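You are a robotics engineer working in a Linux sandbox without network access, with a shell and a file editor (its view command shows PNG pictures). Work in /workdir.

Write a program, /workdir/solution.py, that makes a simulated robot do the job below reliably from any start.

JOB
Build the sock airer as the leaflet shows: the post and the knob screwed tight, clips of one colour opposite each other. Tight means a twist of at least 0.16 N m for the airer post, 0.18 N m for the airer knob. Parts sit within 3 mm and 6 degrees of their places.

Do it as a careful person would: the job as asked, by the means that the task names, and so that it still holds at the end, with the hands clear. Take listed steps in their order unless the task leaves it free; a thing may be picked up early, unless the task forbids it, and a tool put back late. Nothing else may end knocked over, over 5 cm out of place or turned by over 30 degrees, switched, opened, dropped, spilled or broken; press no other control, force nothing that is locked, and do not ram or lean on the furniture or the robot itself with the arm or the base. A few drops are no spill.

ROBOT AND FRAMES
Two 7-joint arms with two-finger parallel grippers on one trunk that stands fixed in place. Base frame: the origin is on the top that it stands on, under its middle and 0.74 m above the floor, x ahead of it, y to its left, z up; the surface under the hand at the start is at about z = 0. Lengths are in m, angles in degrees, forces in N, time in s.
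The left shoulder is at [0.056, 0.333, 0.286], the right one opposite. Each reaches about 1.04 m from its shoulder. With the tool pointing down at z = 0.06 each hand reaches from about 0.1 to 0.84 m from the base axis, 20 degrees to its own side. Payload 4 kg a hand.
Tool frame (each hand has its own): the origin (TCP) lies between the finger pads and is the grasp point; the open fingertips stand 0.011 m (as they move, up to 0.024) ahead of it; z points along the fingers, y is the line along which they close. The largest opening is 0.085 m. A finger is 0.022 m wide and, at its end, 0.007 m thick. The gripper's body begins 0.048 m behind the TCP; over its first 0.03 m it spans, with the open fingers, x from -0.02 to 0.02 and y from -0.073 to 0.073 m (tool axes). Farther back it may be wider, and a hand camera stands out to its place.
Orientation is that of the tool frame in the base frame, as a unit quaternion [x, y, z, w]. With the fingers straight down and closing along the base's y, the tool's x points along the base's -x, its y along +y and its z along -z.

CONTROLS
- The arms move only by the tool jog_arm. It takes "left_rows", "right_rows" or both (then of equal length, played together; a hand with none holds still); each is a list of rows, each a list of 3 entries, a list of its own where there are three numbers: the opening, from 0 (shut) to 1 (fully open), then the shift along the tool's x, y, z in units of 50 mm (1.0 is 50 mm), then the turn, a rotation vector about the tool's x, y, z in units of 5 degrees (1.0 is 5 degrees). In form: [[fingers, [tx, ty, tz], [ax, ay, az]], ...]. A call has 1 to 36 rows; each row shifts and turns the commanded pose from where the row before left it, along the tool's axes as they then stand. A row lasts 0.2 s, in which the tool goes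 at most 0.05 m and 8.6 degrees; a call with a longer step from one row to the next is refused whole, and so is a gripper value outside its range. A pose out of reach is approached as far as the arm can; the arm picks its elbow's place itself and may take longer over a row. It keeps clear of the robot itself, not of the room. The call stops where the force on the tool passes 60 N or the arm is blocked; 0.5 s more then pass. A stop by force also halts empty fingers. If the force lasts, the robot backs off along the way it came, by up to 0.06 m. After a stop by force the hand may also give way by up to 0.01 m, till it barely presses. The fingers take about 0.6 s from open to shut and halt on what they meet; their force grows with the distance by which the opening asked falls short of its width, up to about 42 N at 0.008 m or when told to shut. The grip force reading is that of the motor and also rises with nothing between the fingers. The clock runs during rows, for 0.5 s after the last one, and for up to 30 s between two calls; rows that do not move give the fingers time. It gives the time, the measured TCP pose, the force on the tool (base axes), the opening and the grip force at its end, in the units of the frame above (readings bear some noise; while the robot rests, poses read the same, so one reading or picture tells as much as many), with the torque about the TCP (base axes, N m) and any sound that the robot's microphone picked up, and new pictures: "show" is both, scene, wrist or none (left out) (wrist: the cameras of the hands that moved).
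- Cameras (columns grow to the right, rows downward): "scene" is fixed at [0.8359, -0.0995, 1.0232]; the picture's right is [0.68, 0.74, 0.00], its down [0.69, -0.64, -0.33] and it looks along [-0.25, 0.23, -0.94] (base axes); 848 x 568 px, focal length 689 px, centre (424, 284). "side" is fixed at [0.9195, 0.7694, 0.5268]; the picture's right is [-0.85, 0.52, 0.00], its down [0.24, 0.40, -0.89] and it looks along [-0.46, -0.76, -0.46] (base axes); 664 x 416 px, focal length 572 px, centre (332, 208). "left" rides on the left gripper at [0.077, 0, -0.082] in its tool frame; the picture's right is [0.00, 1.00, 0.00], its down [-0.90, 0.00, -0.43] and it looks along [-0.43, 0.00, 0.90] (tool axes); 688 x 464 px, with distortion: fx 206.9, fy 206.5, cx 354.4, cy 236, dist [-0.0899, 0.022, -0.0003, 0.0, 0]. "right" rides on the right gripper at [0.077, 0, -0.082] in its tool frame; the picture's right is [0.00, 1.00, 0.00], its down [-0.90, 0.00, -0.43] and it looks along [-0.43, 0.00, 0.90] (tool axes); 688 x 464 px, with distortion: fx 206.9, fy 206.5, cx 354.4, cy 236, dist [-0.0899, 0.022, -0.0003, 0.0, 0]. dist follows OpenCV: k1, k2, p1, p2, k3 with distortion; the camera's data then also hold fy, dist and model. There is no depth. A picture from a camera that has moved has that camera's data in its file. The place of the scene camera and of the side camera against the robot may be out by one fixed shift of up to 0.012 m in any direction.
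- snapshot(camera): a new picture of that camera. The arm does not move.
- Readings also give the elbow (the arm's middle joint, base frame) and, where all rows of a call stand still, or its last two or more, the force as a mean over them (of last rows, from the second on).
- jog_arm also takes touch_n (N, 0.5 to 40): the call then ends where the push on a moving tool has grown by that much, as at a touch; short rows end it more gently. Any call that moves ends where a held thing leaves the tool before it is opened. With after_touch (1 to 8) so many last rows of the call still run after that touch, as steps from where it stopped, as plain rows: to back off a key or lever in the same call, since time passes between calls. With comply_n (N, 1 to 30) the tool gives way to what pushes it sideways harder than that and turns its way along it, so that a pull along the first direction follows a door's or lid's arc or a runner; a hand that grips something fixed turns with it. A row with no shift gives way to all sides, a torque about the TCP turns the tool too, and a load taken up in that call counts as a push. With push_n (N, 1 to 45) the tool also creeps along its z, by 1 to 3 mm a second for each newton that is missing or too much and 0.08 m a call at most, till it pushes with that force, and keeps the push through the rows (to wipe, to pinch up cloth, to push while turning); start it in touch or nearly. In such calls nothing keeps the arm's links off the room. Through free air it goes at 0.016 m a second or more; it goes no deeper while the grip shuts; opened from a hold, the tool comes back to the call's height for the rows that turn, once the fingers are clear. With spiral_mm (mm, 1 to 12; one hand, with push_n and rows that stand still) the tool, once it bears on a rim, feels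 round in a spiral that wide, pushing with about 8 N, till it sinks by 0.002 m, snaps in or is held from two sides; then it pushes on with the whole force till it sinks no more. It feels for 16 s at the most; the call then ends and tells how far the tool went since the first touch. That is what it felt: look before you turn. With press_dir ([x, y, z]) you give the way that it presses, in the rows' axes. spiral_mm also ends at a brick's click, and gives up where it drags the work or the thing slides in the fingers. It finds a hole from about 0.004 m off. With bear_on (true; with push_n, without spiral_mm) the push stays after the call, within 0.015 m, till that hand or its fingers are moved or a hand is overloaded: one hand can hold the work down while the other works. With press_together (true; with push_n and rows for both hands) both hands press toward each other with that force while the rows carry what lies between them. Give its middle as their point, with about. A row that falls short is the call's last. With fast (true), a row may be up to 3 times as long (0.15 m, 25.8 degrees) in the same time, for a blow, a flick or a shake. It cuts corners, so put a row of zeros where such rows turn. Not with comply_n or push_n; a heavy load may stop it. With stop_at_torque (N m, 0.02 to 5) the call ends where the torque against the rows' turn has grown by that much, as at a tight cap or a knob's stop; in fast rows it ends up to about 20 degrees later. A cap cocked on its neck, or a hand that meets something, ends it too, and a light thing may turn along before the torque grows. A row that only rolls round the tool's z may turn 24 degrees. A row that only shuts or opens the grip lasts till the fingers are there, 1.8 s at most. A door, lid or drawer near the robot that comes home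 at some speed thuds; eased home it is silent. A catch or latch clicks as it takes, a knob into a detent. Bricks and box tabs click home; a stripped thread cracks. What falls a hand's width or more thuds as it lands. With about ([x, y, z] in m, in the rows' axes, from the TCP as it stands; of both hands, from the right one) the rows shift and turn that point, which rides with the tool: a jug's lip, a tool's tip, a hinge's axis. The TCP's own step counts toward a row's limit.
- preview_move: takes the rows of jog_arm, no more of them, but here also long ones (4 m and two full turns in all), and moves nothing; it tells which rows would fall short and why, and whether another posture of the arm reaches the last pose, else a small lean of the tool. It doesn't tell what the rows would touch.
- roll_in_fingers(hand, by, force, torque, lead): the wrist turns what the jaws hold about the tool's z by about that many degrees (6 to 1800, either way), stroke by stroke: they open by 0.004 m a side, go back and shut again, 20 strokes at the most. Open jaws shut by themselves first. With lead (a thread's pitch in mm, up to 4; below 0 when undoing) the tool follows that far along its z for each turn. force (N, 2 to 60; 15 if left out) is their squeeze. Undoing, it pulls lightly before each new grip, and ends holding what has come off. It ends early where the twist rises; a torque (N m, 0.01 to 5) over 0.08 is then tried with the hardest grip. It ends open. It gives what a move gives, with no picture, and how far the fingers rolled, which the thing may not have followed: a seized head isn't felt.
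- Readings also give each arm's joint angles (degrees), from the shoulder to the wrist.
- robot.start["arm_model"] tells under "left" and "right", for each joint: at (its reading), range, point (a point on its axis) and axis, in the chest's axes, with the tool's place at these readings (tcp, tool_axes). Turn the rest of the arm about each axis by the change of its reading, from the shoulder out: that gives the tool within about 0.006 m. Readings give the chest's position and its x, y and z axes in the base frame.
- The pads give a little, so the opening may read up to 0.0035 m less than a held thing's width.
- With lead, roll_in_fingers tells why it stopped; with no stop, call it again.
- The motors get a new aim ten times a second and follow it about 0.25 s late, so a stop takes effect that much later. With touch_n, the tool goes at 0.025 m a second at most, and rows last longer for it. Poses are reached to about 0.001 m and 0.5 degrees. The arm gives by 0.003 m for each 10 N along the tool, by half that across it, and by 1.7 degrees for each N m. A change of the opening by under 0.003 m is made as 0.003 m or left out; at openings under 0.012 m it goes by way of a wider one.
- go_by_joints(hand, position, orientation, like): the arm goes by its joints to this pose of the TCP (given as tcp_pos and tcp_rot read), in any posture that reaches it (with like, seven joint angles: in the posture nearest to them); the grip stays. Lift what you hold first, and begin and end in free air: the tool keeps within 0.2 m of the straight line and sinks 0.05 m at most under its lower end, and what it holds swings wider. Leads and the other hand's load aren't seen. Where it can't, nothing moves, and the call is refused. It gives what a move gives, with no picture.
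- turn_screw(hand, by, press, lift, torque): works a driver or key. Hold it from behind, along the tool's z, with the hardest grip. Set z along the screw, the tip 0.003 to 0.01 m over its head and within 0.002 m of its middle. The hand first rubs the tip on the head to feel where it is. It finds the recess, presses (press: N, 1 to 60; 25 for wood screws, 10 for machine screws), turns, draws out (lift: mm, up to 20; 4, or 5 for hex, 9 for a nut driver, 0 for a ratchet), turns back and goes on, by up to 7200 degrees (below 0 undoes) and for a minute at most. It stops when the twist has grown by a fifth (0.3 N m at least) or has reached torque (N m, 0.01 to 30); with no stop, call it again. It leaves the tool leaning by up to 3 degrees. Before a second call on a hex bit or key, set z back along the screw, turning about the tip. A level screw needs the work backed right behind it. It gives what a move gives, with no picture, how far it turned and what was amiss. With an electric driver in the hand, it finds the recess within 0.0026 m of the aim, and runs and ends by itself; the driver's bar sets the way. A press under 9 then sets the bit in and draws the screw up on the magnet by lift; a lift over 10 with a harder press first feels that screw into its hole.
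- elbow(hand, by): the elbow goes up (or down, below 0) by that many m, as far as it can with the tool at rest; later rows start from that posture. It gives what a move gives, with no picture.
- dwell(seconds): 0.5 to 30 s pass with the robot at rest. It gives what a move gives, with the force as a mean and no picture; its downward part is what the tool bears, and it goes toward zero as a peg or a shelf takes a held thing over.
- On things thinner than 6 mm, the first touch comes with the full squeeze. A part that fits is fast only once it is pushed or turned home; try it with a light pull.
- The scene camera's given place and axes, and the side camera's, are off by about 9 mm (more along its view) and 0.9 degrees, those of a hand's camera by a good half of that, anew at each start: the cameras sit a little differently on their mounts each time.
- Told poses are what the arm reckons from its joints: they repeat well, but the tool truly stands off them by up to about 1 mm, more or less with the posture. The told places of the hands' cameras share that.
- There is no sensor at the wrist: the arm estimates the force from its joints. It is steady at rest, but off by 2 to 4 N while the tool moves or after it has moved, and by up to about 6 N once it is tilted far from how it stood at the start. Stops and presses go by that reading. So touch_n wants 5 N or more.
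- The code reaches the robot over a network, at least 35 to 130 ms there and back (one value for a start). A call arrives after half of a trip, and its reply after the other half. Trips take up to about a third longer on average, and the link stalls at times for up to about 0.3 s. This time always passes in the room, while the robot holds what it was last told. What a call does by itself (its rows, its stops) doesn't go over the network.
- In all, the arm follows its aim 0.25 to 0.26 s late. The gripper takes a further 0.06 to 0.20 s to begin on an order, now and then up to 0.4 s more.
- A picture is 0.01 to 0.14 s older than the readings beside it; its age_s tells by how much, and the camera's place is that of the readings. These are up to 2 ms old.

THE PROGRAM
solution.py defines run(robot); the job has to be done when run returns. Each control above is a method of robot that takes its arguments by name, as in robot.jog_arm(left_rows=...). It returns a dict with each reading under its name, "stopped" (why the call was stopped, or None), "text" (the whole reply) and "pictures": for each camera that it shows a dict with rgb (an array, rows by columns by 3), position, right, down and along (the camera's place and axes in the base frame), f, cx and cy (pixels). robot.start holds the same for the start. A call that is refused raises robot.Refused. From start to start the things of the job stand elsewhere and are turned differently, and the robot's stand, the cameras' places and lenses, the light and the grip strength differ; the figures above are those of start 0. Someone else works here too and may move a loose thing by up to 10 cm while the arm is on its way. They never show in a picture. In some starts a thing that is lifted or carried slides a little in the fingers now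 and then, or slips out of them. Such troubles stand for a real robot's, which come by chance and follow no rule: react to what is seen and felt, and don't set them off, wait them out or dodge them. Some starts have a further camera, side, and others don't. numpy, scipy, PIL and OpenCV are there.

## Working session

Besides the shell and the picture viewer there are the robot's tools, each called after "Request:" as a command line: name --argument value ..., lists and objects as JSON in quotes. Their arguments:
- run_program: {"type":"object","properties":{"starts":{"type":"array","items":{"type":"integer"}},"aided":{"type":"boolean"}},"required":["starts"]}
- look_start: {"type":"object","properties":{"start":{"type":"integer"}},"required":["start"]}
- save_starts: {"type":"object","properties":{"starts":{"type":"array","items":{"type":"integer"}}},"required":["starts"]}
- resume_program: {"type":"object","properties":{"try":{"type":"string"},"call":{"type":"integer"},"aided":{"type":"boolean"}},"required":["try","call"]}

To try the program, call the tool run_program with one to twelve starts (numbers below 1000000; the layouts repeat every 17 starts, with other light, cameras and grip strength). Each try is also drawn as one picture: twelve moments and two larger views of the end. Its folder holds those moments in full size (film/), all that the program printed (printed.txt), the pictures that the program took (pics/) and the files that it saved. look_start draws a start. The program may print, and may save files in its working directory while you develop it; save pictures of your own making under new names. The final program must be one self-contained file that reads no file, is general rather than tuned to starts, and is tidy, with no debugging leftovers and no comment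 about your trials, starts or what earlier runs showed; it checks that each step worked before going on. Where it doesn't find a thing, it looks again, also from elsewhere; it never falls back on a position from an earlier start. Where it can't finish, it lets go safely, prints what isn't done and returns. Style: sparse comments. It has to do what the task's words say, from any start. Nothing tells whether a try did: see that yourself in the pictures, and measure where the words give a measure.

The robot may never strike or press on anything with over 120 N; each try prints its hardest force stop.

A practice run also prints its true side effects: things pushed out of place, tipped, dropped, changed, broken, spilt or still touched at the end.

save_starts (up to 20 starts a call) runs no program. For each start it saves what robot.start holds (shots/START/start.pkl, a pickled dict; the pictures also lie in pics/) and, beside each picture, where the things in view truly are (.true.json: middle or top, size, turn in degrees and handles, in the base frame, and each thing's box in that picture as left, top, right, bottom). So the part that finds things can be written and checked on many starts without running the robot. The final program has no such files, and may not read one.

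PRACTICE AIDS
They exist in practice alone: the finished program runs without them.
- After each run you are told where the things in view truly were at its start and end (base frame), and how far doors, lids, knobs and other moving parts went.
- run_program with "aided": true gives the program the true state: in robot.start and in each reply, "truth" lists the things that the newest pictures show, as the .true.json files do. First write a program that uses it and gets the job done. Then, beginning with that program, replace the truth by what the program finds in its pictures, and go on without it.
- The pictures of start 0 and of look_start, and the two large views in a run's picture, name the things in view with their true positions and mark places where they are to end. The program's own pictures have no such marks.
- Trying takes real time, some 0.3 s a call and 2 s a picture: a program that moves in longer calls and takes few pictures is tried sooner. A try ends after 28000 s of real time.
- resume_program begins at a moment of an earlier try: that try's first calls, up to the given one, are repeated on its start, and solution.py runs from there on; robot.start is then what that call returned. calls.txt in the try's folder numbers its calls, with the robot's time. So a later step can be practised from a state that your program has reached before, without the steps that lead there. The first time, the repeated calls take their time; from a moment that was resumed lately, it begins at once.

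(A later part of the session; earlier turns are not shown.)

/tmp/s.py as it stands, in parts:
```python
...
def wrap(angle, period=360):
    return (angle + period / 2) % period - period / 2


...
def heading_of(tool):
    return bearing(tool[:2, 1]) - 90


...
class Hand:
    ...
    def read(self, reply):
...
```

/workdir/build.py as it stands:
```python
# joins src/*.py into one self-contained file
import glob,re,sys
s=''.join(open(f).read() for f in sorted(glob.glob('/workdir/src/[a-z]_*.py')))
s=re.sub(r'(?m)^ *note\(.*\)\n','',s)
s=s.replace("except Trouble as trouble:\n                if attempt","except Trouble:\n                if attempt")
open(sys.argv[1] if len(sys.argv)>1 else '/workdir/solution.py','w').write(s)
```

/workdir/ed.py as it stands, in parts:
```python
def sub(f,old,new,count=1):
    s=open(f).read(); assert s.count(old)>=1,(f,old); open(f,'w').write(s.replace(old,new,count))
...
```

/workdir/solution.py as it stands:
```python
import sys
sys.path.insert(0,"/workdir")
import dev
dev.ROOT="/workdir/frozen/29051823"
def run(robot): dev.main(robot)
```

```bash
cd /workdir; cat src/c_hand.py src/d_find.py
```

```text
# ---------------------------------------------------------------- moving

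CLEAR = 235  # TCP height at which empty fingers pass over everything
FULL_GAP, PALM = 85, 48
WRIST, REACH = 310, 708  # from the TCP back to the wrist; from the shoulder to the wrist
HOME = np.array([0, 15, 0, 85, 0, 80, 0])  # joint angles with room to all sides
BULK = [(77, 0, -82), (0, 50, -60), (0, -50, -60), (50, 25, -160), (50, -25, -160)]  # the hand ends 25 beyond these


def heading_of(tool):
    return bearing(tool[:2, 1]) - 90


def raised(pose, height):
    return shift(z=max(0, height - pose[2, 3])) @ pose


def ahead(tool, distance, aside=0):
    """The tool pose moved level, along and across its heading."""
    return frame(carry(yaw(heading_of(tool)), (distance, aside, 0))) @ tool


def viewpoint(point, distance, heading, lead=0.12):
    """The tool pose whose camera is this far above a point; lead is the slope of the line of sight."""
    return pointing(point, heading) @ shift(-77 + lead * distance, 0, 82 - distance)


class Hand:
    def __init__(self, robot, side):
        self.robot, self.side = robot, side
        self.errors, self.skew, self.opening = np.zeros(13), np.eye(4), 1.0
        self.load, self.held, self.width, self.source = None, np.eye(4), 0.0, None
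        self.read(robot.start)
        self.bracket = inv(self.pose) @ camera_pose(robot.start['pictures'][side])
        self.model, self.chest = robot.start['arm_model'][side], 1000 * np.array(robot.start['chest position'])
        self.shoulder = self.chest + 1000 * np.array(self.model['point'][1])
        self.roll_sign = -np.sign(np.dot(self.model['axis'][6], self.model['tool_axes'][2]))

    def read(self, reply):
        def get(name):
            return np.array(reply[f'{self.side}_{name}'], float)

        self.aim = self.pose = frame(1000 * get('tcp_pos'), Rotation.from_quat(get('tcp_rot')).as_matrix()) @ self.skew
        self.gap, self.joints = 1000 * get('width'), get('joint angles')
        self.elbow = 1000 * get('elbow')[2]
        self.force, self.torque, self.stopped = get('force'), get('torque'), reply['stopped']

    def call(self, control, **arguments):
        try:
            self.read(getattr(self.robot, control)(**arguments))
        except self.robot.Refused as refusal:
            raise Trouble(f'{control} was refused: {refusal}') from refusal

    def rest(self):
        self.call('dwell', seconds=0.6)

    def play(self, poses, **options):
        """Goes through the poses, one a row. True if nothing stopped the hand."""
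        for start in range(0, len(poses), 36):
            rows, aim = [], self.aim
            for pose in poses[start:start + 36]:
                step = untwist(self.skew @ inv(aim) @ pose @ inv(self.skew))
                rows.append([self.opening, (step[:3] / 50).tolist(), (step[3:] / 5).tolist()])
                aim = pose
            self.call('jog_arm', **{f'{self.side}_rows': rows}, **options)
            if self.load and self.gap < self.width - 5:
                raise Trouble(f'the part has left the {self.side} hand')
            if self.stopped:
                return False
            if self.is_at(aim, 3):
                self.aim = aim
        return True

    def outward(self, point):
        return bearing(np.subtract(point[:2], self.shoulder[:2]))

    def wrist_roll(self, tool):
        """About where the last joint stands at this pose."""
        return wrap(180 + self.roll_sign * (heading_of(tool) - self.outward(tool[:3, 3])))

    def overreach(self, tool):
        wrist = carry(tool, (0, 0, -WRIST)) - self.shoulder
        return max(0, norm(wrist[:2]) - np.sqrt(max(0, REACH ** 2 - wrist[2] ** 2)))

    def within_reach(self, tool):
        return frame(carry(yaw(self.outward(tool[:3, 3])), (-self.overreach(tool), 0, 0))) @ tool

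    def path(self, goal, stride):
        start = self.aim
        turn = wrap(heading_of(goal) - heading_of(start))
        both = self.joints[4] + self.joints[6]
        roll = both + wrap(self.wrist_roll(start) - both) - np.clip(self.joints[4], -35, 35)
        roll += self.roll_sign * (turn - wrap(self.outward(goal[:3, 3]) - self.outward(start[:3, 3])))
        if abs(roll) > 185 and abs(turn) > 12:
            turn -= 360 * self.roll_sign * np.sign(roll)
        rest = untwist(inv(yaw(turn) @ start) @ goal)[3:]
        run = goal[:3, 3] - start[:3, 3]
        count = int(max(1, np.ceil(norm(run) / stride), np.ceil((abs(turn) + norm(rest)) / 8.3)))
        return [frame(start[:3, 3] + part * run, (yaw(part * turn) @ start @ twist([0, 0, 0, *part * rest]))[:3, :3])
                for part in np.arange(1, count + 1) / count]

    def is_at(self, goal, slack):
        off = untwist(inv(goal) @ self.pose)
        return norm(off[:3]) < slack and norm(off[3:]) < 0.6 * slack

    def glide(self, goal, stride, slack):
        if not self.play([self.within_reach(pose) for pose in self.path(goal, stride) + [goal]]):
            raise Trouble(f'the {self.side} hand was stopped: {self.stopped}')
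        return self.is_at(self.within_reach(goal), slack)

    def move(self, goal, stride=38):
        """A straight move through free air."""
        for _ in range(3):
            if self.glide(goal, stride, 2.8):
                return
            self.aim = self.pose
        raise Trouble(f'the {self.side} hand does not get where it should')

    def rise(self, height, stride=38):
        if self.pose[2, 3] < height - 2:
            self.move(raised(self.aim, height), stride)

    def travel(self, goal, height=CLEAR):
        """Up to a safe height, across, and down to the goal."""
        self.rise(height)
        above = raised(goal, max(height, self.aim[2, 3]))
        twisted = (self.joints[5] < 0 or abs(self.joints[4]) > 100) and norm(above[:2, 3] - self.aim[:2, 3]) > 120
        if (twisted and not self.load) or not self.glide(above, 38, 12) or (self.joints[5] < 0 and tilt(above) > 170):
            self.go_home()
            self.move(raised(goal, max(height, CLEAR) + 40))
        if self.elbow < 470:
            self.call('elbow', hand=self.side, by=0.1)
        if not self.is_at(goal, 2.5):
            self.move(goal)

    def pose_at(self, joints):
        pose = frame(self.chest)
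        for point, axis, turn in zip(self.model['point'], self.model['axis'], joints - self.model['at']):
            pivot = frame(1000 * np.array(point))
            pose = pose @ pivot @ twist([0, 0, 0, *turn * np.array(axis)]) @ inv(pivot)
        return pose @ frame(1000 * np.array(self.model['tcp']), np.transpose(self.model['tool_axes']))

    def go_home(self):
        """Straightens a twisted arm, in short hops by its joints."""
        self.glide(raised(self.pose, CLEAR + 40), 38, 12)
        start, hops = self.joints, int(np.abs(HOME - self.joints).max() // 45) + 1
        for like in np.linspace(start, HOME, hops + 1)[1:]:
            goal = raised(self.pose_at(like), CLEAR + 70)
            with suppress(Trouble):
                self.call('go_by_joints', hand=self.side, position=(goal[:3, 3] / 1000).tolist(),
                          orientation=Rotation.from_matrix(goal[:3, :3]).as_quat().tolist(), like=like.tolist())

    def feel(self, goal, stride, push=6):
        """Moves gently toward the goal. True if it got there without touching anything."""
        return self.play(self.path(goal, stride), touch_n=push)

    def set_gap(self, gap):
        self.opening = float(np.clip(gap / FULL_GAP, 0, 1))
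        self.play([self.aim] * 2)

    def withdraw(self):
        self.aim = self.pose
        self.move(shift(z=25) @ self.aim, 10)

    def let_go(self, slack):
        self.load = None
        self.set_gap(self.gap + slack)
        self.withdraw()

    def get_clear(self):
        """Rises after a mishap, with the part if the fingers still have it."""
        self.rest()
        if self.gap < self.width - 5:
            self.load = None
        if not self.load and self.opening == 0:
            self.set_gap(self.gap + 12)
        if self.pose[2, 3] < CLEAR - 5:
            self.glide(shift(z=25) @ self.pose, 10, 3)
            if not self.glide(raised(self.pose, CLEAR), 38, 12):
                self.go_home()

    def put_back(self):
        if self.load:
            self.travel(shift(z=70) @ self.source, CLEAR + 70)
            self.feel(self.source, 2)
            self.let_go(10)

    def snap(self):
        """Takes a picture; from then on the tool's pose is reckoned from the camera's."""
        self.rest()
        view = View(self.robot.snapshot(camera=self.side)['pictures'][self.side], self)
        self.skew = self.skew @ inv(self.pose) @ view.tool
        self.aim = self.pose = view.tool
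        return view

    def easy_heading(self, point, headings=range(0, 360, 15)):
        """Of these headings, the nearest one that leaves the wrist room to turn."""
        def effort(heading):
            roll = self.wrist_roll(pointing((*point[:2], 0), heading))
            return abs(roll - self.wrist_roll(self.pose)) + 9 * max(0, abs(roll) - 105)

        return min(headings, key=effort)

    def look(self, point, distance, heading=None, lead=0.12):
        self.travel(viewpoint(point, distance, self.easy_heading(point) if heading is None else heading, lead))
        return self.snap()

    def park(self):
        spot = (450, np.sign(self.shoulder[1]) * 490, 280)
        if norm(self.pose[:3, 3] - spot) > 10:
            self.travel(pointing(spot, self.easy_heading(spot)), 280)


# ---------------------------------------------------------------- finding

SLIDING = (6, 6, 0.5, 0, 0, 0)
TURNING = (6, 6, 0.5, 0, 0, 6)


def best(found, least):
    """The poses among (pose, support) that are supported well enough, the best first."""
    return [pose for pose, support in sorted(found, key=lambda item: -item[1]) if support > least]


def lying(pose):
    return tilt(pose) > 45


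def trays(view):
    return [cv2.boxPoints(cv2.minAreaRect(blob.astype(np.float32))) for blob in view.blobs('grey', 15, 25000, 90000)]


def floor_at(view, xy):
    return FLOOR * any(cv2.pointPolygonTest(tray, tuple(map(float, xy[:2])), False) > 0 for tray in trays(view))


def spot_upright(view, shape, colour, level, areas, z=None, among=(), turn=0):
    """Upright parts at height z or on the floor, whose colour shows best so far above their bottom."""
    found = []
    for blob in view.blobs(colour, level + (FLOOR if z is None else z), *areas)[:6]:
        middle = oblong(blob)[0]
        guess = place(middle, floor_at(view, middle) if z is None else z)
        found.append(fit(shape, guess, [view], (9, 9, 1 + view.depth_doubt, 0, 0, turn),
                         (14, 14, view.depth_doubt, 0, 0, turn), among=among))
    return best(found, 0.5)


def spot_foot(view):
    return spot_upright(view, FOOT, 'white', 12, (6000, 17000), 0)


def spot_hub(view):
    return spot_upright(view, HUB, 'teal', 20, (1300, 7000), turn=45)


def spot_disc(view):
    return spot_upright(view, DISC, 'yellow', 10, (1200, 3800))


def refit_post(view, pose, span=5):
    if not lying(pose):
        return fit(POST, pose, [view], (9, 9, 2, 0, 0, 0), (2 * span, 2 * span, 0, 0, 0, 0))
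    about = place(carry(pose, (0, 0, 60)), pose[2, 3], bearing(pose[:2, 2]))
    return fit(POST, pose, [view], (9, 9, 0.5, 0, 1, 9), (1.5 * span, span, 0, 0, 0, 1.5 * span), about)


def spot_post(view):
    guesses = []
    for blob in view.blobs('wood', 19, 500, 3500)[:3]:
        middle, heading = oblong(blob)[:2]
        guesses += [place(middle, floor_at(view, middle) + 13.3, heading + flip) @ pitch(87) @ shift(z=-43)
                    for flip in (0, 180)]
    guesses += [place(oblong(blob)[0], FLOOR) for blob in view.blobs('wood', FLOOR + 43, 80, 2500)[:3]]
    return best([refit_post(view, guess, 7) for guess in guesses], 0.5)


def spot_knob(view, among):
    """From above the knob is round if it stands; if it lies, it is oblong with the shiny loop beside it."""
    found = []
    beside = np.dstack(np.meshgrid(np.arange(15, 27), np.arange(-7, 8), [0]))
    for blob in view.blobs('teal', 22, 450, 1200):
        middle, heading, length, width = oblong(blob)
        if width < 19 or length > 48 or not view.visible(np.array([(*middle, 22)]), among)[0]:
            continue
        floor = floor_at(view, middle)
        if width > 27:
            found.append(place(middle, floor))
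        else:
            sides = [place(middle, floor + 15, heading + turn) for turn in (90, -90)]
            side = max(sides, key=lambda side: view.sample(view.rgb, view.pixels(carry(side, beside))).mean(2).std())
            found.append(side @ pitch(90) @ shift(z=-10.5))
    return found


def refit_knob(view, pose):
    if not lying(pose):
        return fit(KNOB, pose, [view], SLIDING, (3, 3, 0, 0, 0, 0))
    return fit(KNOB, pose, [view], TURNING, (2, 2, 0, 0, 0, 6), frame(carry(pose, (0, 0, 10))))


def loop_heading(view, axis):
    """The heading of the bare wire loop on the knob, seen from straight above."""
    turn, radius = np.meshgrid(np.radians(np.arange(0, 360, 6)), np.arange(3, 9.5))
    points = np.dstack([axis[0] + radius * np.cos(turn), axis[1] + radius * np.sin(turn), KNOB_TOP - 3 + 0 * turn])
    saturation = cv2.cvtColor(np.maximum(view.sample(view.rgb, view.pixels(points)), 0), cv2.COLOR_RGB2HSV)[..., 1]
    return np.angle(-(saturation * np.exp(2j * turn)).sum(), deg=True) / 2


def spot_arms(view, among):
    found = []
    for blob in view.blobs('white', RACK + 10, 700, 3200)[:8]:
        middle, heading, length, _ = oblong(blob)
        if 85 < length < 130:
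            guesses = [place(middle, RACK - 18, heading + flip) @ shift(-46.5) for flip in (0, 180)]
            found.append(max((fit(ARM, guess, [view], TURNING, (9, 6, 0, 0, 0, 9), guess @ shift(46.5), among)
                              for guess in guesses), key=lambda item: item[1]))
    return best(found, 0.66)


def spot_clips(view, colour):
    """In the grey rack, the caps stand out as discs of their tint."""
    radius = CELL * np.hypot(*np.mgrid[-14:15, -14:15])
    disc, ring = radius < 11, np.abs(radius - 17.5) < 2.5
    contrast = cv2.filter2D(view.plan(RACK + 9) @ TINTS[colour], -1, disc / disc.sum() - ring / ring.sum())
    found = [(place(AREA[0] + CELL * peak, RACK - 66), contrast[tuple(peak)])
             for peak in np.argwhere(contrast == cv2.dilate(contrast, np.ones((21, 21))))]
    return [pose for pose in best(found, 44) if view.overlooks(pose[:2, 3], RACK)
            and view.share(colour, carry(pose, CAP.crown(6))) > 0.7 and view.share('grey', carry(pose, CAP.crown(19))) > 0.3]


def obstacles(view, own):
    """Points on the trays' rims and on the outlines of the parts other than the one at own."""
    points = [np.zeros((1, 2))]
    for corners in trays(view):
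        corners += 3 * (corners.mean(0) - corners) / norm(corners[0] - corners.mean(0))
        points += [np.linspace(a, b, 100) for a, b in zip(corners, np.roll(corners, 1, 0))]
    for colour in ('teal', 'yellow', 'wood'):
        points += [blob for blob in view.blobs(colour, 18, 200, 7000)
                   if cv2.pointPolygonTest(blob.astype(np.float32), tuple(map(float, own[:2])), True) < -3]
    return np.concatenate(points)


def room(tool, gap, points):
    """How far the fingers stay from the nearest of these points."""
    tips = place(carry(tool, (0, 0, finger_reach(gap) - 6)), 0, heading_of(tool))
    x, y = np.abs(carry(inv(tips), np.c_[points, 0 * points[:, 0]])[:, :2]).T
    return np.maximum(x - 13, np.abs(y - gap / 2 - 2) - 6).min()
```

```bash
cd /workdir; sed -n 1,280p src/e_job.py
```

```text
# ---------------------------------------------------------------- the job

POST_TRAY, MIDDLE, ARM_TRAY = (510, -280), (490, 0), (510, 300)
CLIP_COLOURS = ('blue', 'orange', 'blue', 'orange')
ATTEMPTS = 6
SLANT = 15  # a lying part is taken at this lean, so that the hand stays above level when the part stands
FIRM = 0.28  # N m, with a margin over what counts as tight
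PRESS = dict(push_n=20, bear_on=True)


def pinch(point, heading, width, lean=0.0):
    """The tool pose whose fingertips, shut to this width, end at the point."""
    return pointing(point, heading, lean) @ shift(z=-finger_reach(width))


def centred(held):
    """Closing pads push and turn a part till its axis lies midway between them."""
    turn = Rotation.align_vectors([held[:3, 2] * (1, 0, 1)], [held[:3, 2]])[0].as_matrix()
    return frame(held[:3, 3] * (1, 0, 1), turn @ held[:3, :3])


class Job:
    def __init__(self, robot):
        self.left, self.right = Hand(robot, 'left'), Hand(robot, 'right')
        self.axis, self.heading = np.array(MIDDLE, float), 0.0
        self.built = [(FOOT, np.eye(4))]
        self.mark, self.top = (FOOT, 0), RACK + 15
        self.cross, self.arm_seats = None, ARM_SEATS
        self.dice = np.random.default_rng(0)

    # ------------------------------------------------------------ looking

    def base(self):
        return place(self.axis, 0, self.heading)

    def standing(self, *left_out, base=None):
        """What is built so far, where it now stands."""
        base = self.base() if base is None else base
        return [(shape, base @ seat) for shape, seat in self.built if shape not in left_out]

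    def crowding(self, tool):
        """How much too near the airer the hand would be, going down at this pose."""
        radius = SOCKET + EYE + 14 if any(shape is ARM for shape, _ in self.built) else 40
        return max(0, radius + 45 - norm(carry(tool, BULK)[:, :2] - self.axis, axis=1).min())

    def make_way(self, hand):
        (self.left if hand is self.right else self.right).park()

    def find(self, hand, name, spot, near, z=0):
        """Looks for a thing where it belongs, then from other sides and round the airer."""
        self.make_way(hand)
        places = [near, *np.add(near, [(-50, 90), (-50, -90), (60, 0)]), *(self.axis + [(0, -110), (0, 110)])]
        for number, xy in enumerate(places):
            heading = hand.outward(xy) + 180 + self.dice.uniform(-100, 100) if number else None
            view = hand.look((*xy, z), 317 - z, heading)
            poses = spot(view)
            if poses:
                return view, poses
        raise Trouble(f'{name} is nowhere to be seen')

    def close_look(self, hand, point, distance, headings=range(0, 360, 15)):
        crowding = {heading: self.crowding(viewpoint(point, distance, heading)) for heading in headings}
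        free = [heading for heading in headings if crowding[heading] == min(crowding.values())]
        return hand.look(point, distance, hand.easy_heading(point, free))

    def locate(self, views, stages=4):
        """Finds the airer again by the part that shows its place best, searching ever more widely."""
        shape, z = self.mark
        left_out, turns = (ARM, DISC) if shape is self.cross else (shape,), shape in (HUB, self.cross)
        found, least = None, 0.5
        for far, span, turn in ((0, 0, 0), (0, 8, 10), (0, 8, 45), (120, 5, 10))[:stages]:
            guess = self.base() @ shift(z=z)
            guess = search(shape, guess, views, np.array([far, far, 0, 0, 0, 0]), guess)
            pose, support = fit(shape, guess, views, (span + 4, span + 4, 0.7, 0, 0, turns * (turn + 6)),
                                (span, span, 0, 0, 0, turns * turn), among=self.standing(*left_out, base=guess @ shift(z=-z)))
            if support > least:
                found, least = pose, support + 0.04
            if least > 0.8:
                break
        if found is None:
            raise Trouble('the airer is not where it was')
        self.axis, self.heading = found[:2, 3], bearing(found[:2, 0])

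    def look_at_airer(self, hand, heading=None):
        self.make_way(hand)
        view = hand.look((*self.axis, 0), 325, heading, lead=0)
        self.locate([view])
        return view

    def refit(self, view, shape, seat):
        """How far above its seat a part is seen, how it leans, and the share of its edges that are there."""
        wanted = self.base() @ seat
        pose, support = fit(shape, wanted, [view], (1, 1, 3, 1.5, 1.5, 5), (2, 2, 0, 0, 0, 8), among=self.standing(shape))
        return pose[2, 3] - wanted[2, 3], tilt(pose), support

    def sits(self, hand, shape, seat, colour):
        """Looks from two places whether a part is on its seat. The small ones are told by their colour."""
        self.make_way(hand)
        for aside in (0, 70):
            middle = carry(self.base(), seat[:3, 3] * (0.5, 0.5, 0)) + carry(yaw(heading_of(hand.pose)), (0, aside, 0))
            view = hand.look(middle, 345, lead=0)
            view.screens.append((shape, self.base() @ seat))
            self.locate([view])
            view.screens.pop()
            rise, lean, support = self.refit(view, shape, seat)
            if colour:
                support = view.share(colour, carry(self.base() @ seat, shape.crown(8.5)))
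            note('sits', rise, lean, support)
            if support > 0.58 and abs(rise) < 8 and lean < 6:
                return True
        return False

    def calibrate(self, hand, hub, lowest):
        """Finds the errors of the hand's camera and arm from several views of the hub."""
        hand.errors[:] = 0
        views, seen, among = [], [], self.standing(HUB, FOOT)
        facing = hand.outward(hub[:3, 3]) + 180
        quarter = hand.easy_heading(hub[:3, 3], (facing - 90, facing + 90)) - facing
        for turn, higher, aside in ((1, 110, 0), (1, 0, 0), (0, 30, 100), (0, 30, -100), (-1, 0, 0), (-1, 110, 0)):
            hand.travel(ahead(pointing((*hub[:2, 3], lowest + higher), facing + turn * quarter), 0, aside), lowest)
            views.append(hand.snap())
            pose, support = fit(HUB, hub, views[-1:], (15, 15, 12, 0, 0, 5), (20, 20, 18, 0, 0, 0), among=among)
            if support < 0.5:
                raise Trouble('the hub is not where it was')
            seen.append(pose[:3, 3] - hub[:3, 3])
        system = np.concatenate([np.c_[np.eye(3)[:, :2], -view.told[:3, :3]] for view in views])
        solution = np.linalg.lstsq(system, np.concatenate(seen), rcond=None)[0]
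        hand.errors[:3] = solution[2:]
        if fit(HUB, shift(*solution[:2]) @ hub, views, (5, 5, 0.3, 0, 0, 5), among=among, errors=hand.errors)[1] < 0.72:
            raise Trouble('the views of the hub do not agree')

    def prepare_right(self):
        self.axis = self.find(self.right, 'the foot', spot_foot, self.axis)[1][0][:2, 3]
        view, (hub, *_) = self.find(self.right, 'the hub', spot_hub, POST_TRAY)
        posts = spot_post(view)
        self.calibrate(self.right, place(hub[:2, 3], floor_at(view, hub[:2, 3]), bearing(hub[:2, 0])),
                       100 if posts and lying(posts[0]) else 185)

    def prepare_left(self):
        self.look_at_airer(self.right)
        self.make_way(self.left)
        self.calibrate(self.left, self.base() @ shift(z=COLLAR), 200)

    # ------------------------------------------------------------ taking

    def grasp(self, hand, tool, width, slack, height=CLEAR, part=None):
        """Closes the fingers at this pose. False if something was in their way."""
        hand.set_gap(width + slack)
        hand.travel(shift(z=28) @ tool, height)
        if part and fit(*part, [hand.snap()], (1, 1, 1, 0, 0, 0), (1.5, 1.5, 0, 0, 0, 0))[1] < 0.33:
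            raise Trouble('a part is not where it was')
        if not hand.feel(tool, 3, 7) and hand.pose[2, 3] > tool[2, 3] + 2:
            hand.rise(height)
            return False
        hand.set_gap(0)
        if not width - 4.5 < hand.gap < width + 2:
            raise Trouble('the fingers did not close on the part')
        return True

    def take(self, hand, shape, pose, grips, height, points=None):
        """Takes a part by the first of the grips (tool, width, slack) that has room."""
        if points is not None:
            grips = sorted(grips, key=lambda grip: self.crowding(grip[0]) - min(1.5, room(grip[0], grip[1] + grip[2], points)))
        for tool, width, slack in grips[:3]:
            brushes = max(map(self.crowding, hand.path(tool, 38))) > self.crowding(tool) + 5
            if self.grasp(hand, tool, width, slack, CLEAR if brushes else height, (shape, pose)):
                hand.load, hand.held, hand.width, hand.source = shape, centred(inv(hand.pose) @ pose), hand.gap, hand.pose
                return hand.move(shift(z=25) @ hand.aim, 8)
        raise Trouble('the fingers find no room beside the part')

    def take_round(self, hand, shape, pose, depth, width, points):
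        headings = hand.outward(pose[:3, 3]) + np.arange(60, 301, 30)
        headings = sorted(headings, key=lambda heading: abs(wrap(heading - heading_of(hand.pose))))
        grips = [(pinch(carry(pose, (0, 0, depth)), heading, width), width, 10) for heading in headings]
        self.take(hand, shape, pose, grips, 80, points)

    def take_post(self, hand):
        self.look_at_airer(hand)
        view, (pose, *_) = self.find(hand, 'the post', spot_post, POST_TRAY)
        if not lying(pose):
            heading = hand.easy_heading(pose[:3, 3])
            pose = self.confirmed(refit_post(hand.look(carry(pose, (0, 0, 90)), 200, heading, lead=0.3), pose))
            return self.take(hand, POST, pose, [(pointing(carry(pose, (0, 0, 99)), heading), 30, 16)], 190)
        points, floor = obstacles(view, carry(pose, (0, 0, 43))), floor_at(view, carry(pose, (0, 0, 60)))
        pose = self.confirmed(refit_post(self.close_look(hand, carry(pose, (0, 0, 65)), 170), pose))
        grips = [(ahead(pinch((*carry(pose, (0, 0, along))[:2], floor + 5), bearing(-pose[:2, 2]), width, -SLANT), 3),
                  width, 7) for along, width in ((79, 30), (46, 22), (38, 22), (30, 22))]
        self.take(hand, POST, pose, grips, 110, points)
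        hand.rise(200)

    def take_hub(self, hand):
        view, (pose, *_) = self.find(hand, 'the hub', spot_hub, POST_TRAY)
        points = obstacles(view, pose[:3, 3])
        headings = [hand.easy_heading(pose[:3, 3], bearing(pose[:2, 0]) + np.array([k, k + 180])) for k in (0, 90)]
        view = hand.look(carry(pose, (0, 0, 20)), 150, headings[0])
        pose = self.confirmed(fit(HUB, pose, [view], TURNING, (5, 5, 0, 0, 0, 5)))
        headings = [heading + wrap(bearing(pose[:2, 0]) - heading, 90) for heading in headings]
        self.take(hand, HUB, pose, [(pinch(carry(pose, (0, 0, 3)), heading, 56), 56, 9) for heading in headings], 80, points)

    def take_arm(self, hand):
        poses = self.find(hand, 'an arm', lambda view: spot_arms(view, self.standing()), ARM_TRAY, RACK)[1]
        pose = min(poses, key=lambda pose: pose[0, 3])
        view = hand.look(carry(pose, (60, 0, 28)), 150, bearing(-pose[:2, 0]))
        pose = self.confirmed(fit(ARM, pose, [view], TURNING, (4, 4, 0, 0, 0, 0)))
        self.take(hand, ARM, pose, [(pinch(carry(pose, (5, 0, 19)), bearing(-pose[:2, 0]), 13), 13, 12)], 130)

    def take_disc(self, hand):
        view, (pose, *_) = self.find(hand, 'the lock disc', spot_disc, POST_TRAY)
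        points = obstacles(view, pose[:3, 3])
        view = self.close_look(hand, carry(pose, (0, 0, 10)), 150)
        pose = self.confirmed(fit(DISC, pose, [view], SLIDING, (5, 5, 0, 0, 0, 0)))
        self.take_round(hand, DISC, pose, 1.3, 54, points)

    def take_knob(self, hand):
        view, (pose, *_) = self.find(hand, 'the knob', lambda view: spot_knob(view, self.standing()), POST_TRAY)
        middle = carry(pose, (0, 0, 10))
        points, floor = obstacles(view, middle), floor_at(view, middle)
        view = self.close_look(hand, middle, 145)
        poses = spot_knob(view, self.standing())
        pose = self.confirmed(refit_knob(view, poses[0]) if poses else (None, 0), 0.42)
        if not lying(pose):
            return self.take_round(hand, KNOB, pose, 3, 30, points)
        tool = pinch((*carry(pose, (0, 0, 12))[:2], floor + 6.5), bearing(-pose[:2, 2]), 30, -SLANT)
        self.take(hand, KNOB, pose, [(ahead(tool, 1), 30, 12)], 100)

    def take_clip(self, hand, colour, lean):
        pose = self.find(hand, f'the {colour} clip', lambda view: spot_clips(view, colour), ARM_TRAY, RACK)[1][0]
        heading = hand.easy_heading(pose[:3, 3], (-90, 90))
        pose = self.confirmed(fit(CAP, pose, [hand.look(carry(pose, (0, 0, 78)), 140, heading)], SLIDING, (7, 7, 0, 0, 0, 0)))
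        pose = place(pose[:2, 3], pose[2, 3], heading)
        tips = carry(pose, (0, 0, 67 + 11 * np.sin(np.radians(lean))))
        self.take(hand, CLIP, pose, [(ahead(pinch(tips, heading, 26, lean), -lean / 5), 26, 10)], 130)
        hand.move(shift(z=55) @ hand.aim, 12)

    @staticmethod
    def confirmed(found, least=0.5):
        if found[1] < least:
            raise Trouble('a part is not where it was')
        return found[0]

    # ------------------------------------------------------------ setting

    def view_load(self, hand):
        """Takes a picture and finds the held part in it, also after it has slid between the pads."""
        view = hand.snap()
        pose, pads, among = view.tool @ hand.held, view.tool @ shift(z=15), self.standing()
        found = fit(hand.load, pose, [view], (0.7, 0.7, 0.7, 0.7, 0.7, 0.7), about=pads, among=among)
        for turn, aside, play, enough in ((0, 1.5, 0, 0.85), (0, 0, 10, 0.85), (20, 0, 10, 0.55), (-20, 0, 10, 0.55)):
            if found[1] < enough:
                guess = pads @ pitch(turn) @ inv(pads) @ pose
                slid = fit(hand.load, guess, [view], (5, 1, 5, 0.7, 5, 0.7), (10, aside, 12, 0, play, 0), pads, among)
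                found = slid if slid[1] > found[1] + 0.06 else found
        if found[1] < 0.35:
            raise Trouble('the part is not in the fingers as it should be')
        hand.held = inv(view.tool) @ found[0]
        view.screens.append((hand.load, found[0]))
        return view

    def follow(self, views, leaning):
        """Finds the airer from all views. Unless the hand hides it, the last one must show it where it was."""
        axis = self.axis
        if not leaning:
            self.locate(views[-1:], 2)
            if norm(self.axis - axis) > 6:
                raise Trouble('the airer has moved')
        self.axis, heading = axis, self.heading  # the hub turns freely, so only the last view tells its heading
        self.locate(views, 1)
        self.heading = heading

    def set_in(self, hand, seat, entry, headings, press, slack):
        """Lowers the held part onto its seat, which it begins to enter so far above it."""
        def tool_at(height):
            pivot = frame((self.base() @ seat)[:3, 3])
            tool = shift(z=height) @ self.base() @ seat @ inv(hand.held)
            return tool if heading is None else pivot @ yaw(heading - heading_of(tool)) @ inv(pivot) @ tool

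        def shortfall():
            self.view_load(hand)
```

```bash
cd /workdir; sed -n 281,530p src/e_job.py; cat dev.py; cat verdict.py
```

```text
            note('depth', hand.pose[2, 3] - tool_at(0)[2, 3], hand.pose[:2, 3] - tool_at(0)[:2, 3], tilt(hand.pose @ hand.held))
            return hand.pose[2, 3] - tool_at(0)[2, 3]

        leaning, over = tilt(inv(hand.held)) < 138, max(entry, self.top - seat[2, 3]) + 18
        heading = None if headings is None else hand.easy_heading(self.axis, headings)
        if heading is not None and leaning:
            for heading in np.sign(hand.shoulder[1]) * np.array([70, 85, 100]):
                if not hand.overreach(shift(30) @ tool_at(over)):
                    break
        views = []
        for offset in ((150, 85), (150, -85)) if leaning else ((77, 0),):
            hand.travel(ahead(tool_at(over), *offset), tool_at(over)[2, 3])
            views.append(self.view_load(hand))
            self.locate(views[-1:])
        hand.move(tool_at(over), 25)
        if leaning:
            hand.move(ahead(tool_at(entry + 16), -17), 12)
            views.append(self.view_load(hand))
            self.follow(views, leaning)
        if leaning or over > entry + 30:
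            hand.move(tool_at(entry + 16), 12)
        for _ in range(3):
            if not hand.feel(tool_at(entry + 5), 1.2):
                hand.move(shift(z=6) @ hand.aim, 3)
            self.follow(views + [self.view_load(hand)], leaning)
            off = untwist(inv(tool_at(entry + 5) @ hand.held) @ hand.pose @ hand.held)
            note('off', off)
            if norm(off[:2]) < 1.2 and norm(off[3:]) < 1.5:
                break
        hand.feel(tool_at(entry + 3), 0.25)
        if hand.feel(tool_at(entry - 4), 0.4):
            hand.feel(tool_at(-press), 1.2)
        short = shortfall()
        if press > 0 and slack < short < entry + 3:
            hand.play([hand.aim] * 5, push_n=8, spiral_mm=4 if leaning else 2.5, press_dir=(-hand.pose[2, :3]).tolist())
            note('spiral', hand.stopped)
            short = shortfall()
        if not -3.3 < short <= slack:
            hand.move(shift(z=entry + 8 - short) @ hand.aim, 5)
            raise Trouble('the part does not go in')

    def mount(self, hand, take, shape, seat, entry, headings=None, colour=None, press=5, slack=3):
        """Fetches a part, sets it on the airer and makes sure that it sits there."""
        if hand.load or hand.source is None or not self.sits(hand, shape, seat, colour):
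            if not hand.load:
                take(hand)
            self.set_in(hand, seat, entry, headings, press, slack)
            hand.let_go(8 if shape is ARM else 14)
            if not self.sits(hand, shape, seat, colour):
                raise Trouble('the part does not sit in its place')
        hand.source = None
        self.built.append((shape, seat))

    # ------------------------------------------------------------ screwing

    def run_down(self, hand, tool):
        """Rolls the part down its thread till it bears."""
        if not self.grasp(hand, tool, 30, 14):
            raise Trouble('the fingers cannot get round the part')
        for _ in range(3):
            hand.call('roll_in_fingers', hand=hand.side, by=1440, force=20, torque=0.12, lead=1.5)
            if hand.stopped:
                break
        hand.set_gap(44)
        hand.withdraw()

    def tighten(self, hand, tool, width, presses, limit):
        """Turns a part up to a firm twist. Bearing down on it keeps the pads and the foot from slipping."""
        if not self.grasp(hand, tool, width, 16):
            raise Trouble('the fingers cannot get round the part')
        for press in presses:
            if press:
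                hand.play([hand.aim] * 6, **press)
                hand.opening = 0
                hand.play([hand.aim] * 4, **press)
            start = heading_of(hand.pose)
            hand.play([hand.aim @ yaw(angle) for angle in np.arange(1, 29) * 1.5], stop_at_torque=limit, **press)
            loaded, halted = hand.torque[2], 'torque' in (hand.stopped or '')
            hand.set_gap(46)
            note('twist', wrap(start - heading_of(hand.pose)), loaded, hand.torque[2], halted)
            if halted or loaded - hand.torque[2] > FIRM:
                return hand.withdraw()
        raise Trouble('the part does not get tight')

    def settle(self, hand, shape, z):
        """Notes that the last part is screwed down to this height, and checks it."""
        hand.move(shift(z=35) @ hand.aim)
        self.built[-1] = (shape, shift(z=z))
        if self.refit(hand.snap(), shape, shift(z=z))[0] > 2.5:
            raise Trouble('the part is not screwed down')

    # ------------------------------------------------------------ the steps

    def set_post(self):
        self.mount(self.right, self.take_post, POST, shift(z=BOSS + 5), STUD_TOP - BOSS - 5, range(0, 360, 15), slack=1.8)
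        self.top = POST_TOP + 5

    def run_post_down(self):
        heading = self.right.outward(self.axis) + 180
        self.look_at_airer(self.right, heading)
        self.run_down(self.right, pointing((*self.axis, COLLAR + 14), heading))

    def tighten_post(self):
        hand, heading = self.right, self.right.outward(self.axis) + 210
        self.look_at_airer(hand, heading)
        self.tighten(hand, pointing((*self.axis, POST_TOP - PALM + 6), heading), 30, [{}, PRESS], 0.55)
        self.settle(hand, POST, BOSS)

    def set_hub(self):
        self.heading = self.left.outward(self.axis) + 45
        self.mount(self.right, self.take_hub, HUB, shift(z=COLLAR), POST_TOP - COLLAR, self.heading + np.arange(0, 360, 90))
        self.built[-1], self.mark = (HUB, shift(z=COLLAR)), (HUB, COLLAR)

    def set_arm(self, number):
        self.mount(self.left, self.take_arm, ARM, ARM_SEATS[number], 18)

    def set_disc(self):
        self.mount(self.right, self.take_disc, DISC, shift(z=ARM_TOP + 0.7), POST_TOP - ARM_TOP,
                   self.heading + np.arange(45, 360, 90))
        self.mark = (DISC, ARM_TOP + 0.7)

    def set_knob(self):
        self.mount(self.right, self.take_knob, KNOB, shift(z=DISC_TOP + 3), POST_TOP - DISC_TOP - 3, range(0, 360, 15), 'teal')
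        self.top = KNOB_TOP + 3

    def run_knob_down(self):
        heading = self.right.outward(self.axis) + 180
        self.look_at_airer(self.right, heading)
        self.run_down(self.right, pinch((*self.axis, DISC_TOP + 6), heading, 30))

    def tighten_knob(self):
        hand, heading = self.right, self.right.outward(self.axis) + 210
        wire = loop_heading(self.look_at_airer(hand, heading), self.axis)
        self.tighten(hand, pinch((*self.axis, DISC_TOP + 23.5), heading + wrap(wire - heading, 180), 4), 4.5,
                     [PRESS], 0.75)
        self.settle(hand, KNOB, DISC_TOP)

    def arm_skews(self, hand):
        """Finds the hub and tells how far each arm is turned in its socket."""
        self.mark = (HUB, COLLAR)
        view = self.look_at_airer(hand)
        arm_seats, among = [], self.standing(ARM)
        for seat in ARM_SEATS:
            pose = self.confirmed(fit(ARM, self.base() @ seat, [view], (0.4, 0.4, 0.5, 0, 0, 9), (0, 0, 0, 0, 0, 10), among=among))
            arm_seats.append(inv(self.base()) @ pose)
        self.built = [part for part in self.built if part[0] is not ARM] + [(ARM, seat) for seat in arm_seats]
        self.arm_seats = arm_seats
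        note('skews', np.array([wrap(bearing(seat[:2, 0]), 90) for seat in arm_seats]), self.axis, self.heading)
        return [wrap(bearing(seat[:2, 0]), 90) for seat in arm_seats]

    def turn_knob(self, angle, **stop):
        hand = self.right
        heading = hand.outward(self.axis) + 180 + angle / 2
        self.look_at_airer(hand, heading)
        if not self.grasp(hand, pinch((*self.axis, DISC_TOP + 5), heading, 30), 30, 14):
            raise Trouble('the fingers cannot get round the part')
        hand.play([hand.aim @ yaw(part * angle / 24) for part in range(1, 25)], **stop)
        hand.let_go(14)

    def pinch_eyes(self, skews):
        hand = min((self.left, self.right), key=lambda hand: norm(hand.shoulder[:2] - self.axis))
        for seat, skew in zip(ARM_SEATS, skews):
            if abs(skew) > 1.3:
                self.look_at_airer(hand)
                eye = self.base() @ seat @ shift(EYE, 0, 17)
                heading = hand.easy_heading(eye[:3, 3], bearing(eye[:2, 0]) + np.array([0, 180]))
                if self.grasp(hand, pinch(eye[:3, 3], heading, 28), 28, 30):
                    hand.let_go(20)

    def align_arms(self):
        """The knob can drag the arms round in their sockets. Then it is eased, and they are pinched back."""
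        for allowed in (2.6, 3, 3):
            if np.abs(self.arm_skews(self.right)).max() < allowed:
                break
            self.turn_knob(-120)
            self.pinch_eyes(self.arm_skews(self.right))
            self.turn_knob(120)

    def find_eyes(self):
        self.arm_skews(self.left)
        self.cross = cross_of(self.arm_seats)
        self.mark = (self.cross, 0)

    def clip_seat(self, number):
        return self.arm_seats[number] @ shift(EYE, 0, 28 - 66)

    def set_clip(self, number):
        hand, seat, colour = self.left, self.clip_seat(number), CLIP_COLOURS[number]
        cap = carry(self.base() @ seat, (0, 0, 67 + 76))
        facing = hand.outward(cap) + 180
        lean = next((lean for lean in (0, 10, 20) if not hand.overreach(pinch(cap, facing, 26, lean))), 30)
        self.mount(hand, lambda hand: self.take_clip(hand, colour, lean), CLIP, seat, 66,
                   facing + np.array([0] if lean else [-60, 0, 60]), colour, press=-1, slack=7)

    def finish(self):
        for number, colour in enumerate(CLIP_COLOURS[:3]):
            if not self.sits(self.left, CLIP, self.clip_seat(number), colour):
                raise Trouble(f'one of the {colour} clips is no longer in its eye')
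        self.left.park()

    def steps(self):
        return [('finding the parts', self.prepare_right),
                ('setting the post on the foot', self.set_post),
                ('screwing the post down', self.run_post_down),
                ('tightening the post', self.tighten_post),
                ('setting the hub', self.set_hub),
                ('finding the hub again', self.prepare_left),
                *((f'setting arm {n + 1}', partial(self.set_arm, n)) for n in range(4)),
                ('setting the lock disc', self.set_disc),
                ('setting the knob', self.set_knob),
                ('screwing the knob down', self.run_knob_down),
                ('lining up the arms', self.align_arms),
                ('tightening the knob', self.tighten_knob),
                ('finding the eyes', self.find_eyes),
                *((f'hanging clip {n + 1}', partial(self.set_clip, n)) for n in range(4)),
                ('the last check', self.finish)]

    def persist(self, step):
        for attempt in range(ATTEMPTS):
            try:
                for hand in (self.left, self.right) if attempt else ():
                    hand.get_clear()
                return step()
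            except Trouble as trouble:
                note('TROUBLE', trouble)
                if attempt == ATTEMPTS - 1:
                    raise

    def give_up(self):
        for hand in (self.left, self.right):
            for action in (hand.get_clear, hand.put_back, hand.park):
                try:
                    action()
                except Trouble as trouble:
                    print(trouble)


def run(robot):
    job = Job(robot)
    steps = job.steps()
    for number, (_, step) in enumerate(steps):
        try:
            job.persist(step)
        except Trouble as trouble:
            job.give_up()
            print(f'Stopped, as {trouble}. Not done:', ', '.join(name for name, _ in steps[number:]))
            return
    print('The airer is built.')
# development harness: runs src/*.py with logging, saved views and checkpoints
import sys,glob,pickle,re,time,traceback,os
import numpy as np
sys.path.insert(0,'/workdir')
np.set_printoptions(precision=2,suppress=True,linewidth=220)
G={}
ROOT='/workdir/src'
def load():
    for f in sorted(glob.glob(ROOT+'/[a-z]_*.py')): exec(compile(open(f).read(),f,'exec'),G)
    return G
LOG=[]; STATE={'calls':0,'time':0,'pics':0}
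def extra(r): return ' | '.join(l for l in r['text'].split('\n') if l and not re.match(r'(left|right)_|chest|time',l))[:400]
def fmt(a):
    if isinstance(a,dict) and 'text' in a: return extra(a)
    if isinstance(a,(float,np.floating)): return f'{a:.2f}'
    return str(a)
def log(*a):
    LOG.append(f"[{STATE['calls']} t{STATE['time']:.0f} p{STATE['pics']}] "+' '.join(map(fmt,a)))
    open('log.txt','a').write(LOG[-1]+'\n')
class Wrap:
    def __init__(s,r): s._r=r; s.start=r.start; s.Refused=r.Refused
    def __getattr__(s,n):
        f=getattr(s._r,n)
        def g(**k):
            STATE['calls']+=1; r=f(**k); STATE['time']=r.get('time',STATE['time'])
            if n=='dwell': pass
            elif n!='snapshot':
                h='left' if 'left_rows' in k or k.get('hand')=='left' else 'right'
                o={a:b for a,b in k.items() if 'rows' not in a and a not in('hand','position','orientation','like','press_dir')}
                log('   ',n,h[0],len(k.get(h+'_rows',[])),o or '',np.array(r[h+'_tcp_pos'])*1000,'F',r[h+'_force'],'Tz',r[h+'_torque'][2],'w',round(r[h+'_width']*1000,1),'q',np.round(r[h+'_joint angles']).astype(int),r['stopped'] or '',*( [r] if re.search('sound|heard|thud|click|crack',r['text']) else []))
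            else: STATE['last']=r
            return r
        return g
def instrument():
    G['note']=lambda *a:log('NOTE',*a)
    H=G['Hand']; snap=H.snap
    def mysnap(self):
        v=snap(self); STATE['pics']+=1; v.n=STATE['pics']; p=dict(STATE['last']['pictures'][self.side]); p.pop('rgb')
        pickle.dump(dict(pic=p,jpg=G['cv2'].imencode('.png',STATE['last']['pictures'][self.side]['rgb'])[1],tool=self.pose,bracket=self.bracket,gap=self.gap,mount=self.errors.copy(),side=self.side,joints=self.joints,truth=STATE['last'].get('truth')),open(f'v{v.n:03d}.pkl','wb')); return v
    H.snap=mysnap
    fit=G['fit']; names={id(v):k for k,v in G.items() if isinstance(v,G['Shape'])}
    def myfit(shape,pose,views,sigma,*a,**k):
        p,s=fit(shape,pose,views,sigma,*a,**k); d=G['untwist'](np.linalg.inv(pose)@p)
        log('  fit',names.get(id(shape),'CROSS'),[v.n for v in views],f'{s:.2f}',p[:3,3],'tilt',G['tilt'](p),'hd',G['bearing'](p[:2,0]),'d',d,*(['mount',k['errors']] if k.get('errors') is not None else []))
        FITS.append((names.get(id(shape),'CROSS'),[v.n for v in views],p,s,pose)); return p,s
    G['fit']=myfit
FITS=[]
def pack(job):
    names={id(v):k for k,v in G.items() if isinstance(v,G['Shape'])}
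    d={k:v for k,v in job.__dict__.items() if k not in('left','right','built','mark','cross','dice')}; d['mark']=(names.get(id(job.mark[0]),'CROSS'),job.mark[1])
    d['built']=[(names[id(s)],p) for s,p in getattr(job,'built',[])]
    d['hands']={h:{k:getattr(getattr(job,h),k) for k in('errors','opening','bracket','skew')} for h in('left','right')}
    return d
def make(robot,ck=None,at=None):
    load(); instrument()
    if ck:
        st=pickle.load(open(ck,'rb')); am=st['arm_model']; r=robot.dwell(seconds=0.5); r['arm_model']=am; r['pictures']={h:dict(position=[0,0,0],right=[1,0,0],down=[0,1,0],along=[0,0,1]) for h in('left','right')}; robot.start=r
        STATE['calls']=(at or st['calls'])+1
    w=Wrap(robot); job=G['Job'](w)
    if ck:
        d=st['job']
        for h,v in d.pop('hands').items(): getattr(job,h).__dict__.update(v); getattr(job,h).read(r)
        b=d.pop('built'); job.__dict__.update(d); job.cross=G['cross_of'](job.arm_seats) if job.mark[0]=='CROSS' else None; job.mark=(G.get(job.mark[0],job.cross),job.mark[1])
        if b: job.built=[(G[n],p) for n,p in b]
    return job,w
def checkpoint(job,w,name):
    pickle.dump(dict(job=pack(job),calls=STATE['calls'],arm_model=w.start['arm_model']),open(f'ck_{name}.pkl','wb'))
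def main(robot,first=0,last=99,ck=None,after=None,at=None):
    job,w=make(robot,ck,at)
    try:
        for i,(name,step) in enumerate(job.steps()):
            if first<=i<=last:
                checkpoint(job,w,i); log('STEP',i,name); job.persist(step)
            if i==last+1: checkpoint(job,w,i); log('STEP',i)
        if after: after(job,w)
    except Exception as e:
        log('FAIL',repr(e),traceback.format_exc().split('\n')[-7:-1] if not isinstance(e,G['Trouble']) else [l.strip()[-40:] for l in traceback.format_exc().split('\n') if 'File' in l])
    pickle.dump(FITS,open('fits.pkl','wb'))
    print('\n'.join(l for l in LOG if re.search('FAIL|TROUBLE',l))[:1500]); print(LOG[-1][:40])
def truth(): 
    return {x['name'].split()[-1]:x for x in (STATE['last'].get('truth') or []) if 'centre' in x}
def yaws(tag):
    T=truth(); arms=[round(G['wrap'](x['yaw']-T['hub']['yaw'],90)) for x in STATE['last']['truth'] if x['name']=='airer arm' and 'centre' in x] if 'hub' in T else ''
    log('EXP',tag,*[f"{k} {T[k]['yaw']:.0f}" for k in('foot','post','hub','disc','knob') if k in T],arms)
def knob_experiment(job,w):
    g=type('g',(),G); hand,heading=job.right,job.right.outward(job.axis)+240
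    wire=g.loop_heading(job.look_at_airer(hand,heading),job.axis); yaws('before')
    job.grasp(hand,g.pinch((*job.axis,g.DISC_TOP+23.5),heading+g.wrap(wire-heading,180),4),4.5,16)
    for k in range(9):
        hand.play([hand.aim@g.yaw(a) for a in(1.5,3,4.5,5)]); hand.rest(); loaded=hand.torque[2]; aim=hand.aim
        hand.set_gap(20); free=hand.torque[2]; hand.snap(); yaws(f'step {k} twist {loaded-free:.2f}'); hand.aim=aim; hand.set_gap(0)
    hand.set_gap(20); press=dict(push_n=20,bear_on=True)
    for k in range(4):
        hand.play([hand.aim]*6,**press); hand.opening=0; hand.play([hand.aim]*4,**press); base=hand.torque[2]
        hand.play([hand.aim@g.yaw(a) for a in np.arange(1,9)*1.5],stop_at_torque=0.9,**press); loaded=hand.torque[2]; st=bool(hand.stopped)
        hand.set_gap(20); free=hand.torque[2]; hand.snap(); yaws(f'press {k} twist {loaded-free:.2f} {loaded-base:.2f} {st}')
    hand.withdraw(); job.arm_skews(hand); yaws('end')
def skew_experiment(job,w):
    g=type('g',(),G); hand=job.right
    job.arm_skews(hand); yaws('rundown')
    for k in range(2):
        job.turn_knob(-120); sk=job.arm_skews(hand); yaws('eased')
        if k==0:
            h=min((job.left,job.right),key=lambda h:g.norm(h.shoulder[:2]-job.axis)); job.look_at_airer(h)
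            bar=job.base()@g.ARM_SEATS[0]@g.shift(45,0,20)@g.yaw(5); heading=h.easy_heading(bar[:3,3],g.bearing(bar[:2,0])+np.array([0,180]))
            if job.grasp(h,g.pinch(g.carry(bar,(0,3,0)),heading,13),13,22): h.let_go(22)
            sk=job.arm_skews(hand); yaws('skewed')
        if np.abs(sk).max()>1.3: job.pinch_arms(sk); job.arm_skews(hand); yaws('pinched')
        job.turn_knob(120); job.arm_skews(hand); yaws('redone')
    for i,(name,step) in enumerate(job.steps()):
        if i>=14: checkpoint(job,w,i); log('STEP',i,name); job.persist(step)
# verdict.py RUN : one line per start from the last saved truths + log
import sys,glob,pickle,re,numpy as np
wrap=lambda a,p:(a+p/2)%p-p/2
for d in sorted(glob.glob(f'runs/{int(sys.argv[1]):03d}_start*')):
    log=open(d+'/log.txt').read(); vs=sorted(glob.glob(d+'/v*.pkl')); t=pickle.load(open(vs[-1],'rb')).get('truth') or []
    T=[x for x in t if 'centre' in x]; hub=[x for x in T if x['name']=='airer hub']
    sk=[round(wrap(x['yaw']-hub[0]['yaw'],90)) for x in T if x['name']=='airer arm'] if hub else ''
    steps=re.findall(r'STEP (\d+)',log); tr=[]; cur=0
    for l in log.split('\n'):
        m=re.search(r'STEP (\d+)',l)
        if m: cur=m[1]
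        m=re.search(r'NOTE (TROUBLE|spiral|DROP) ?(.*)',l)
        if m: tr.append(f"{cur}:{m[2][:34] if m[1]!='spiral' else 'spiral'}")
    print(d[5:],'FAIL' if 'FAIL' in log else 'ok','step',steps[-1],re.findall(r' t(\d+) ',log)[-1]+'s','skews',sk,len(re.findall('NOTE skews',log)),'|',' ; '.join(re.findall(r'NOTE twist (.*)',log)).replace('False','').replace('True','T'),'|',tr)
```

```bash
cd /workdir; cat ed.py
python3 - <<'E'
from ed import *
sub(E,"            start = heading_of(hand.pose)\n","")
sub(E,"note('twist', wrap(start - heading_of(hand.pose)), loaded","note('twist', loaded")
E
python3 build.py; python3 -c "import ast;ast.parse(open('solution.py').read())"; grep -n "note\|dev\b" solution.py; wc solution.py
```

```text
def sub(f,old,new,count=1):
    s=open(f).read(); assert s.count(old)>=1,(f,old); open(f,'w').write(s.replace(old,new,count))
def between(f,a,b,new):
    s=open(f).read(); i=s.index(a); j=s.index(b,i); open(f,'w').write(s[:i]+new+s[j:])
A,B,C,D,E=['src/'+n+'.py' for n in('a_core','b_parts','c_hand','d_find','e_job')]
 1294  7312 61557 solution.py
```

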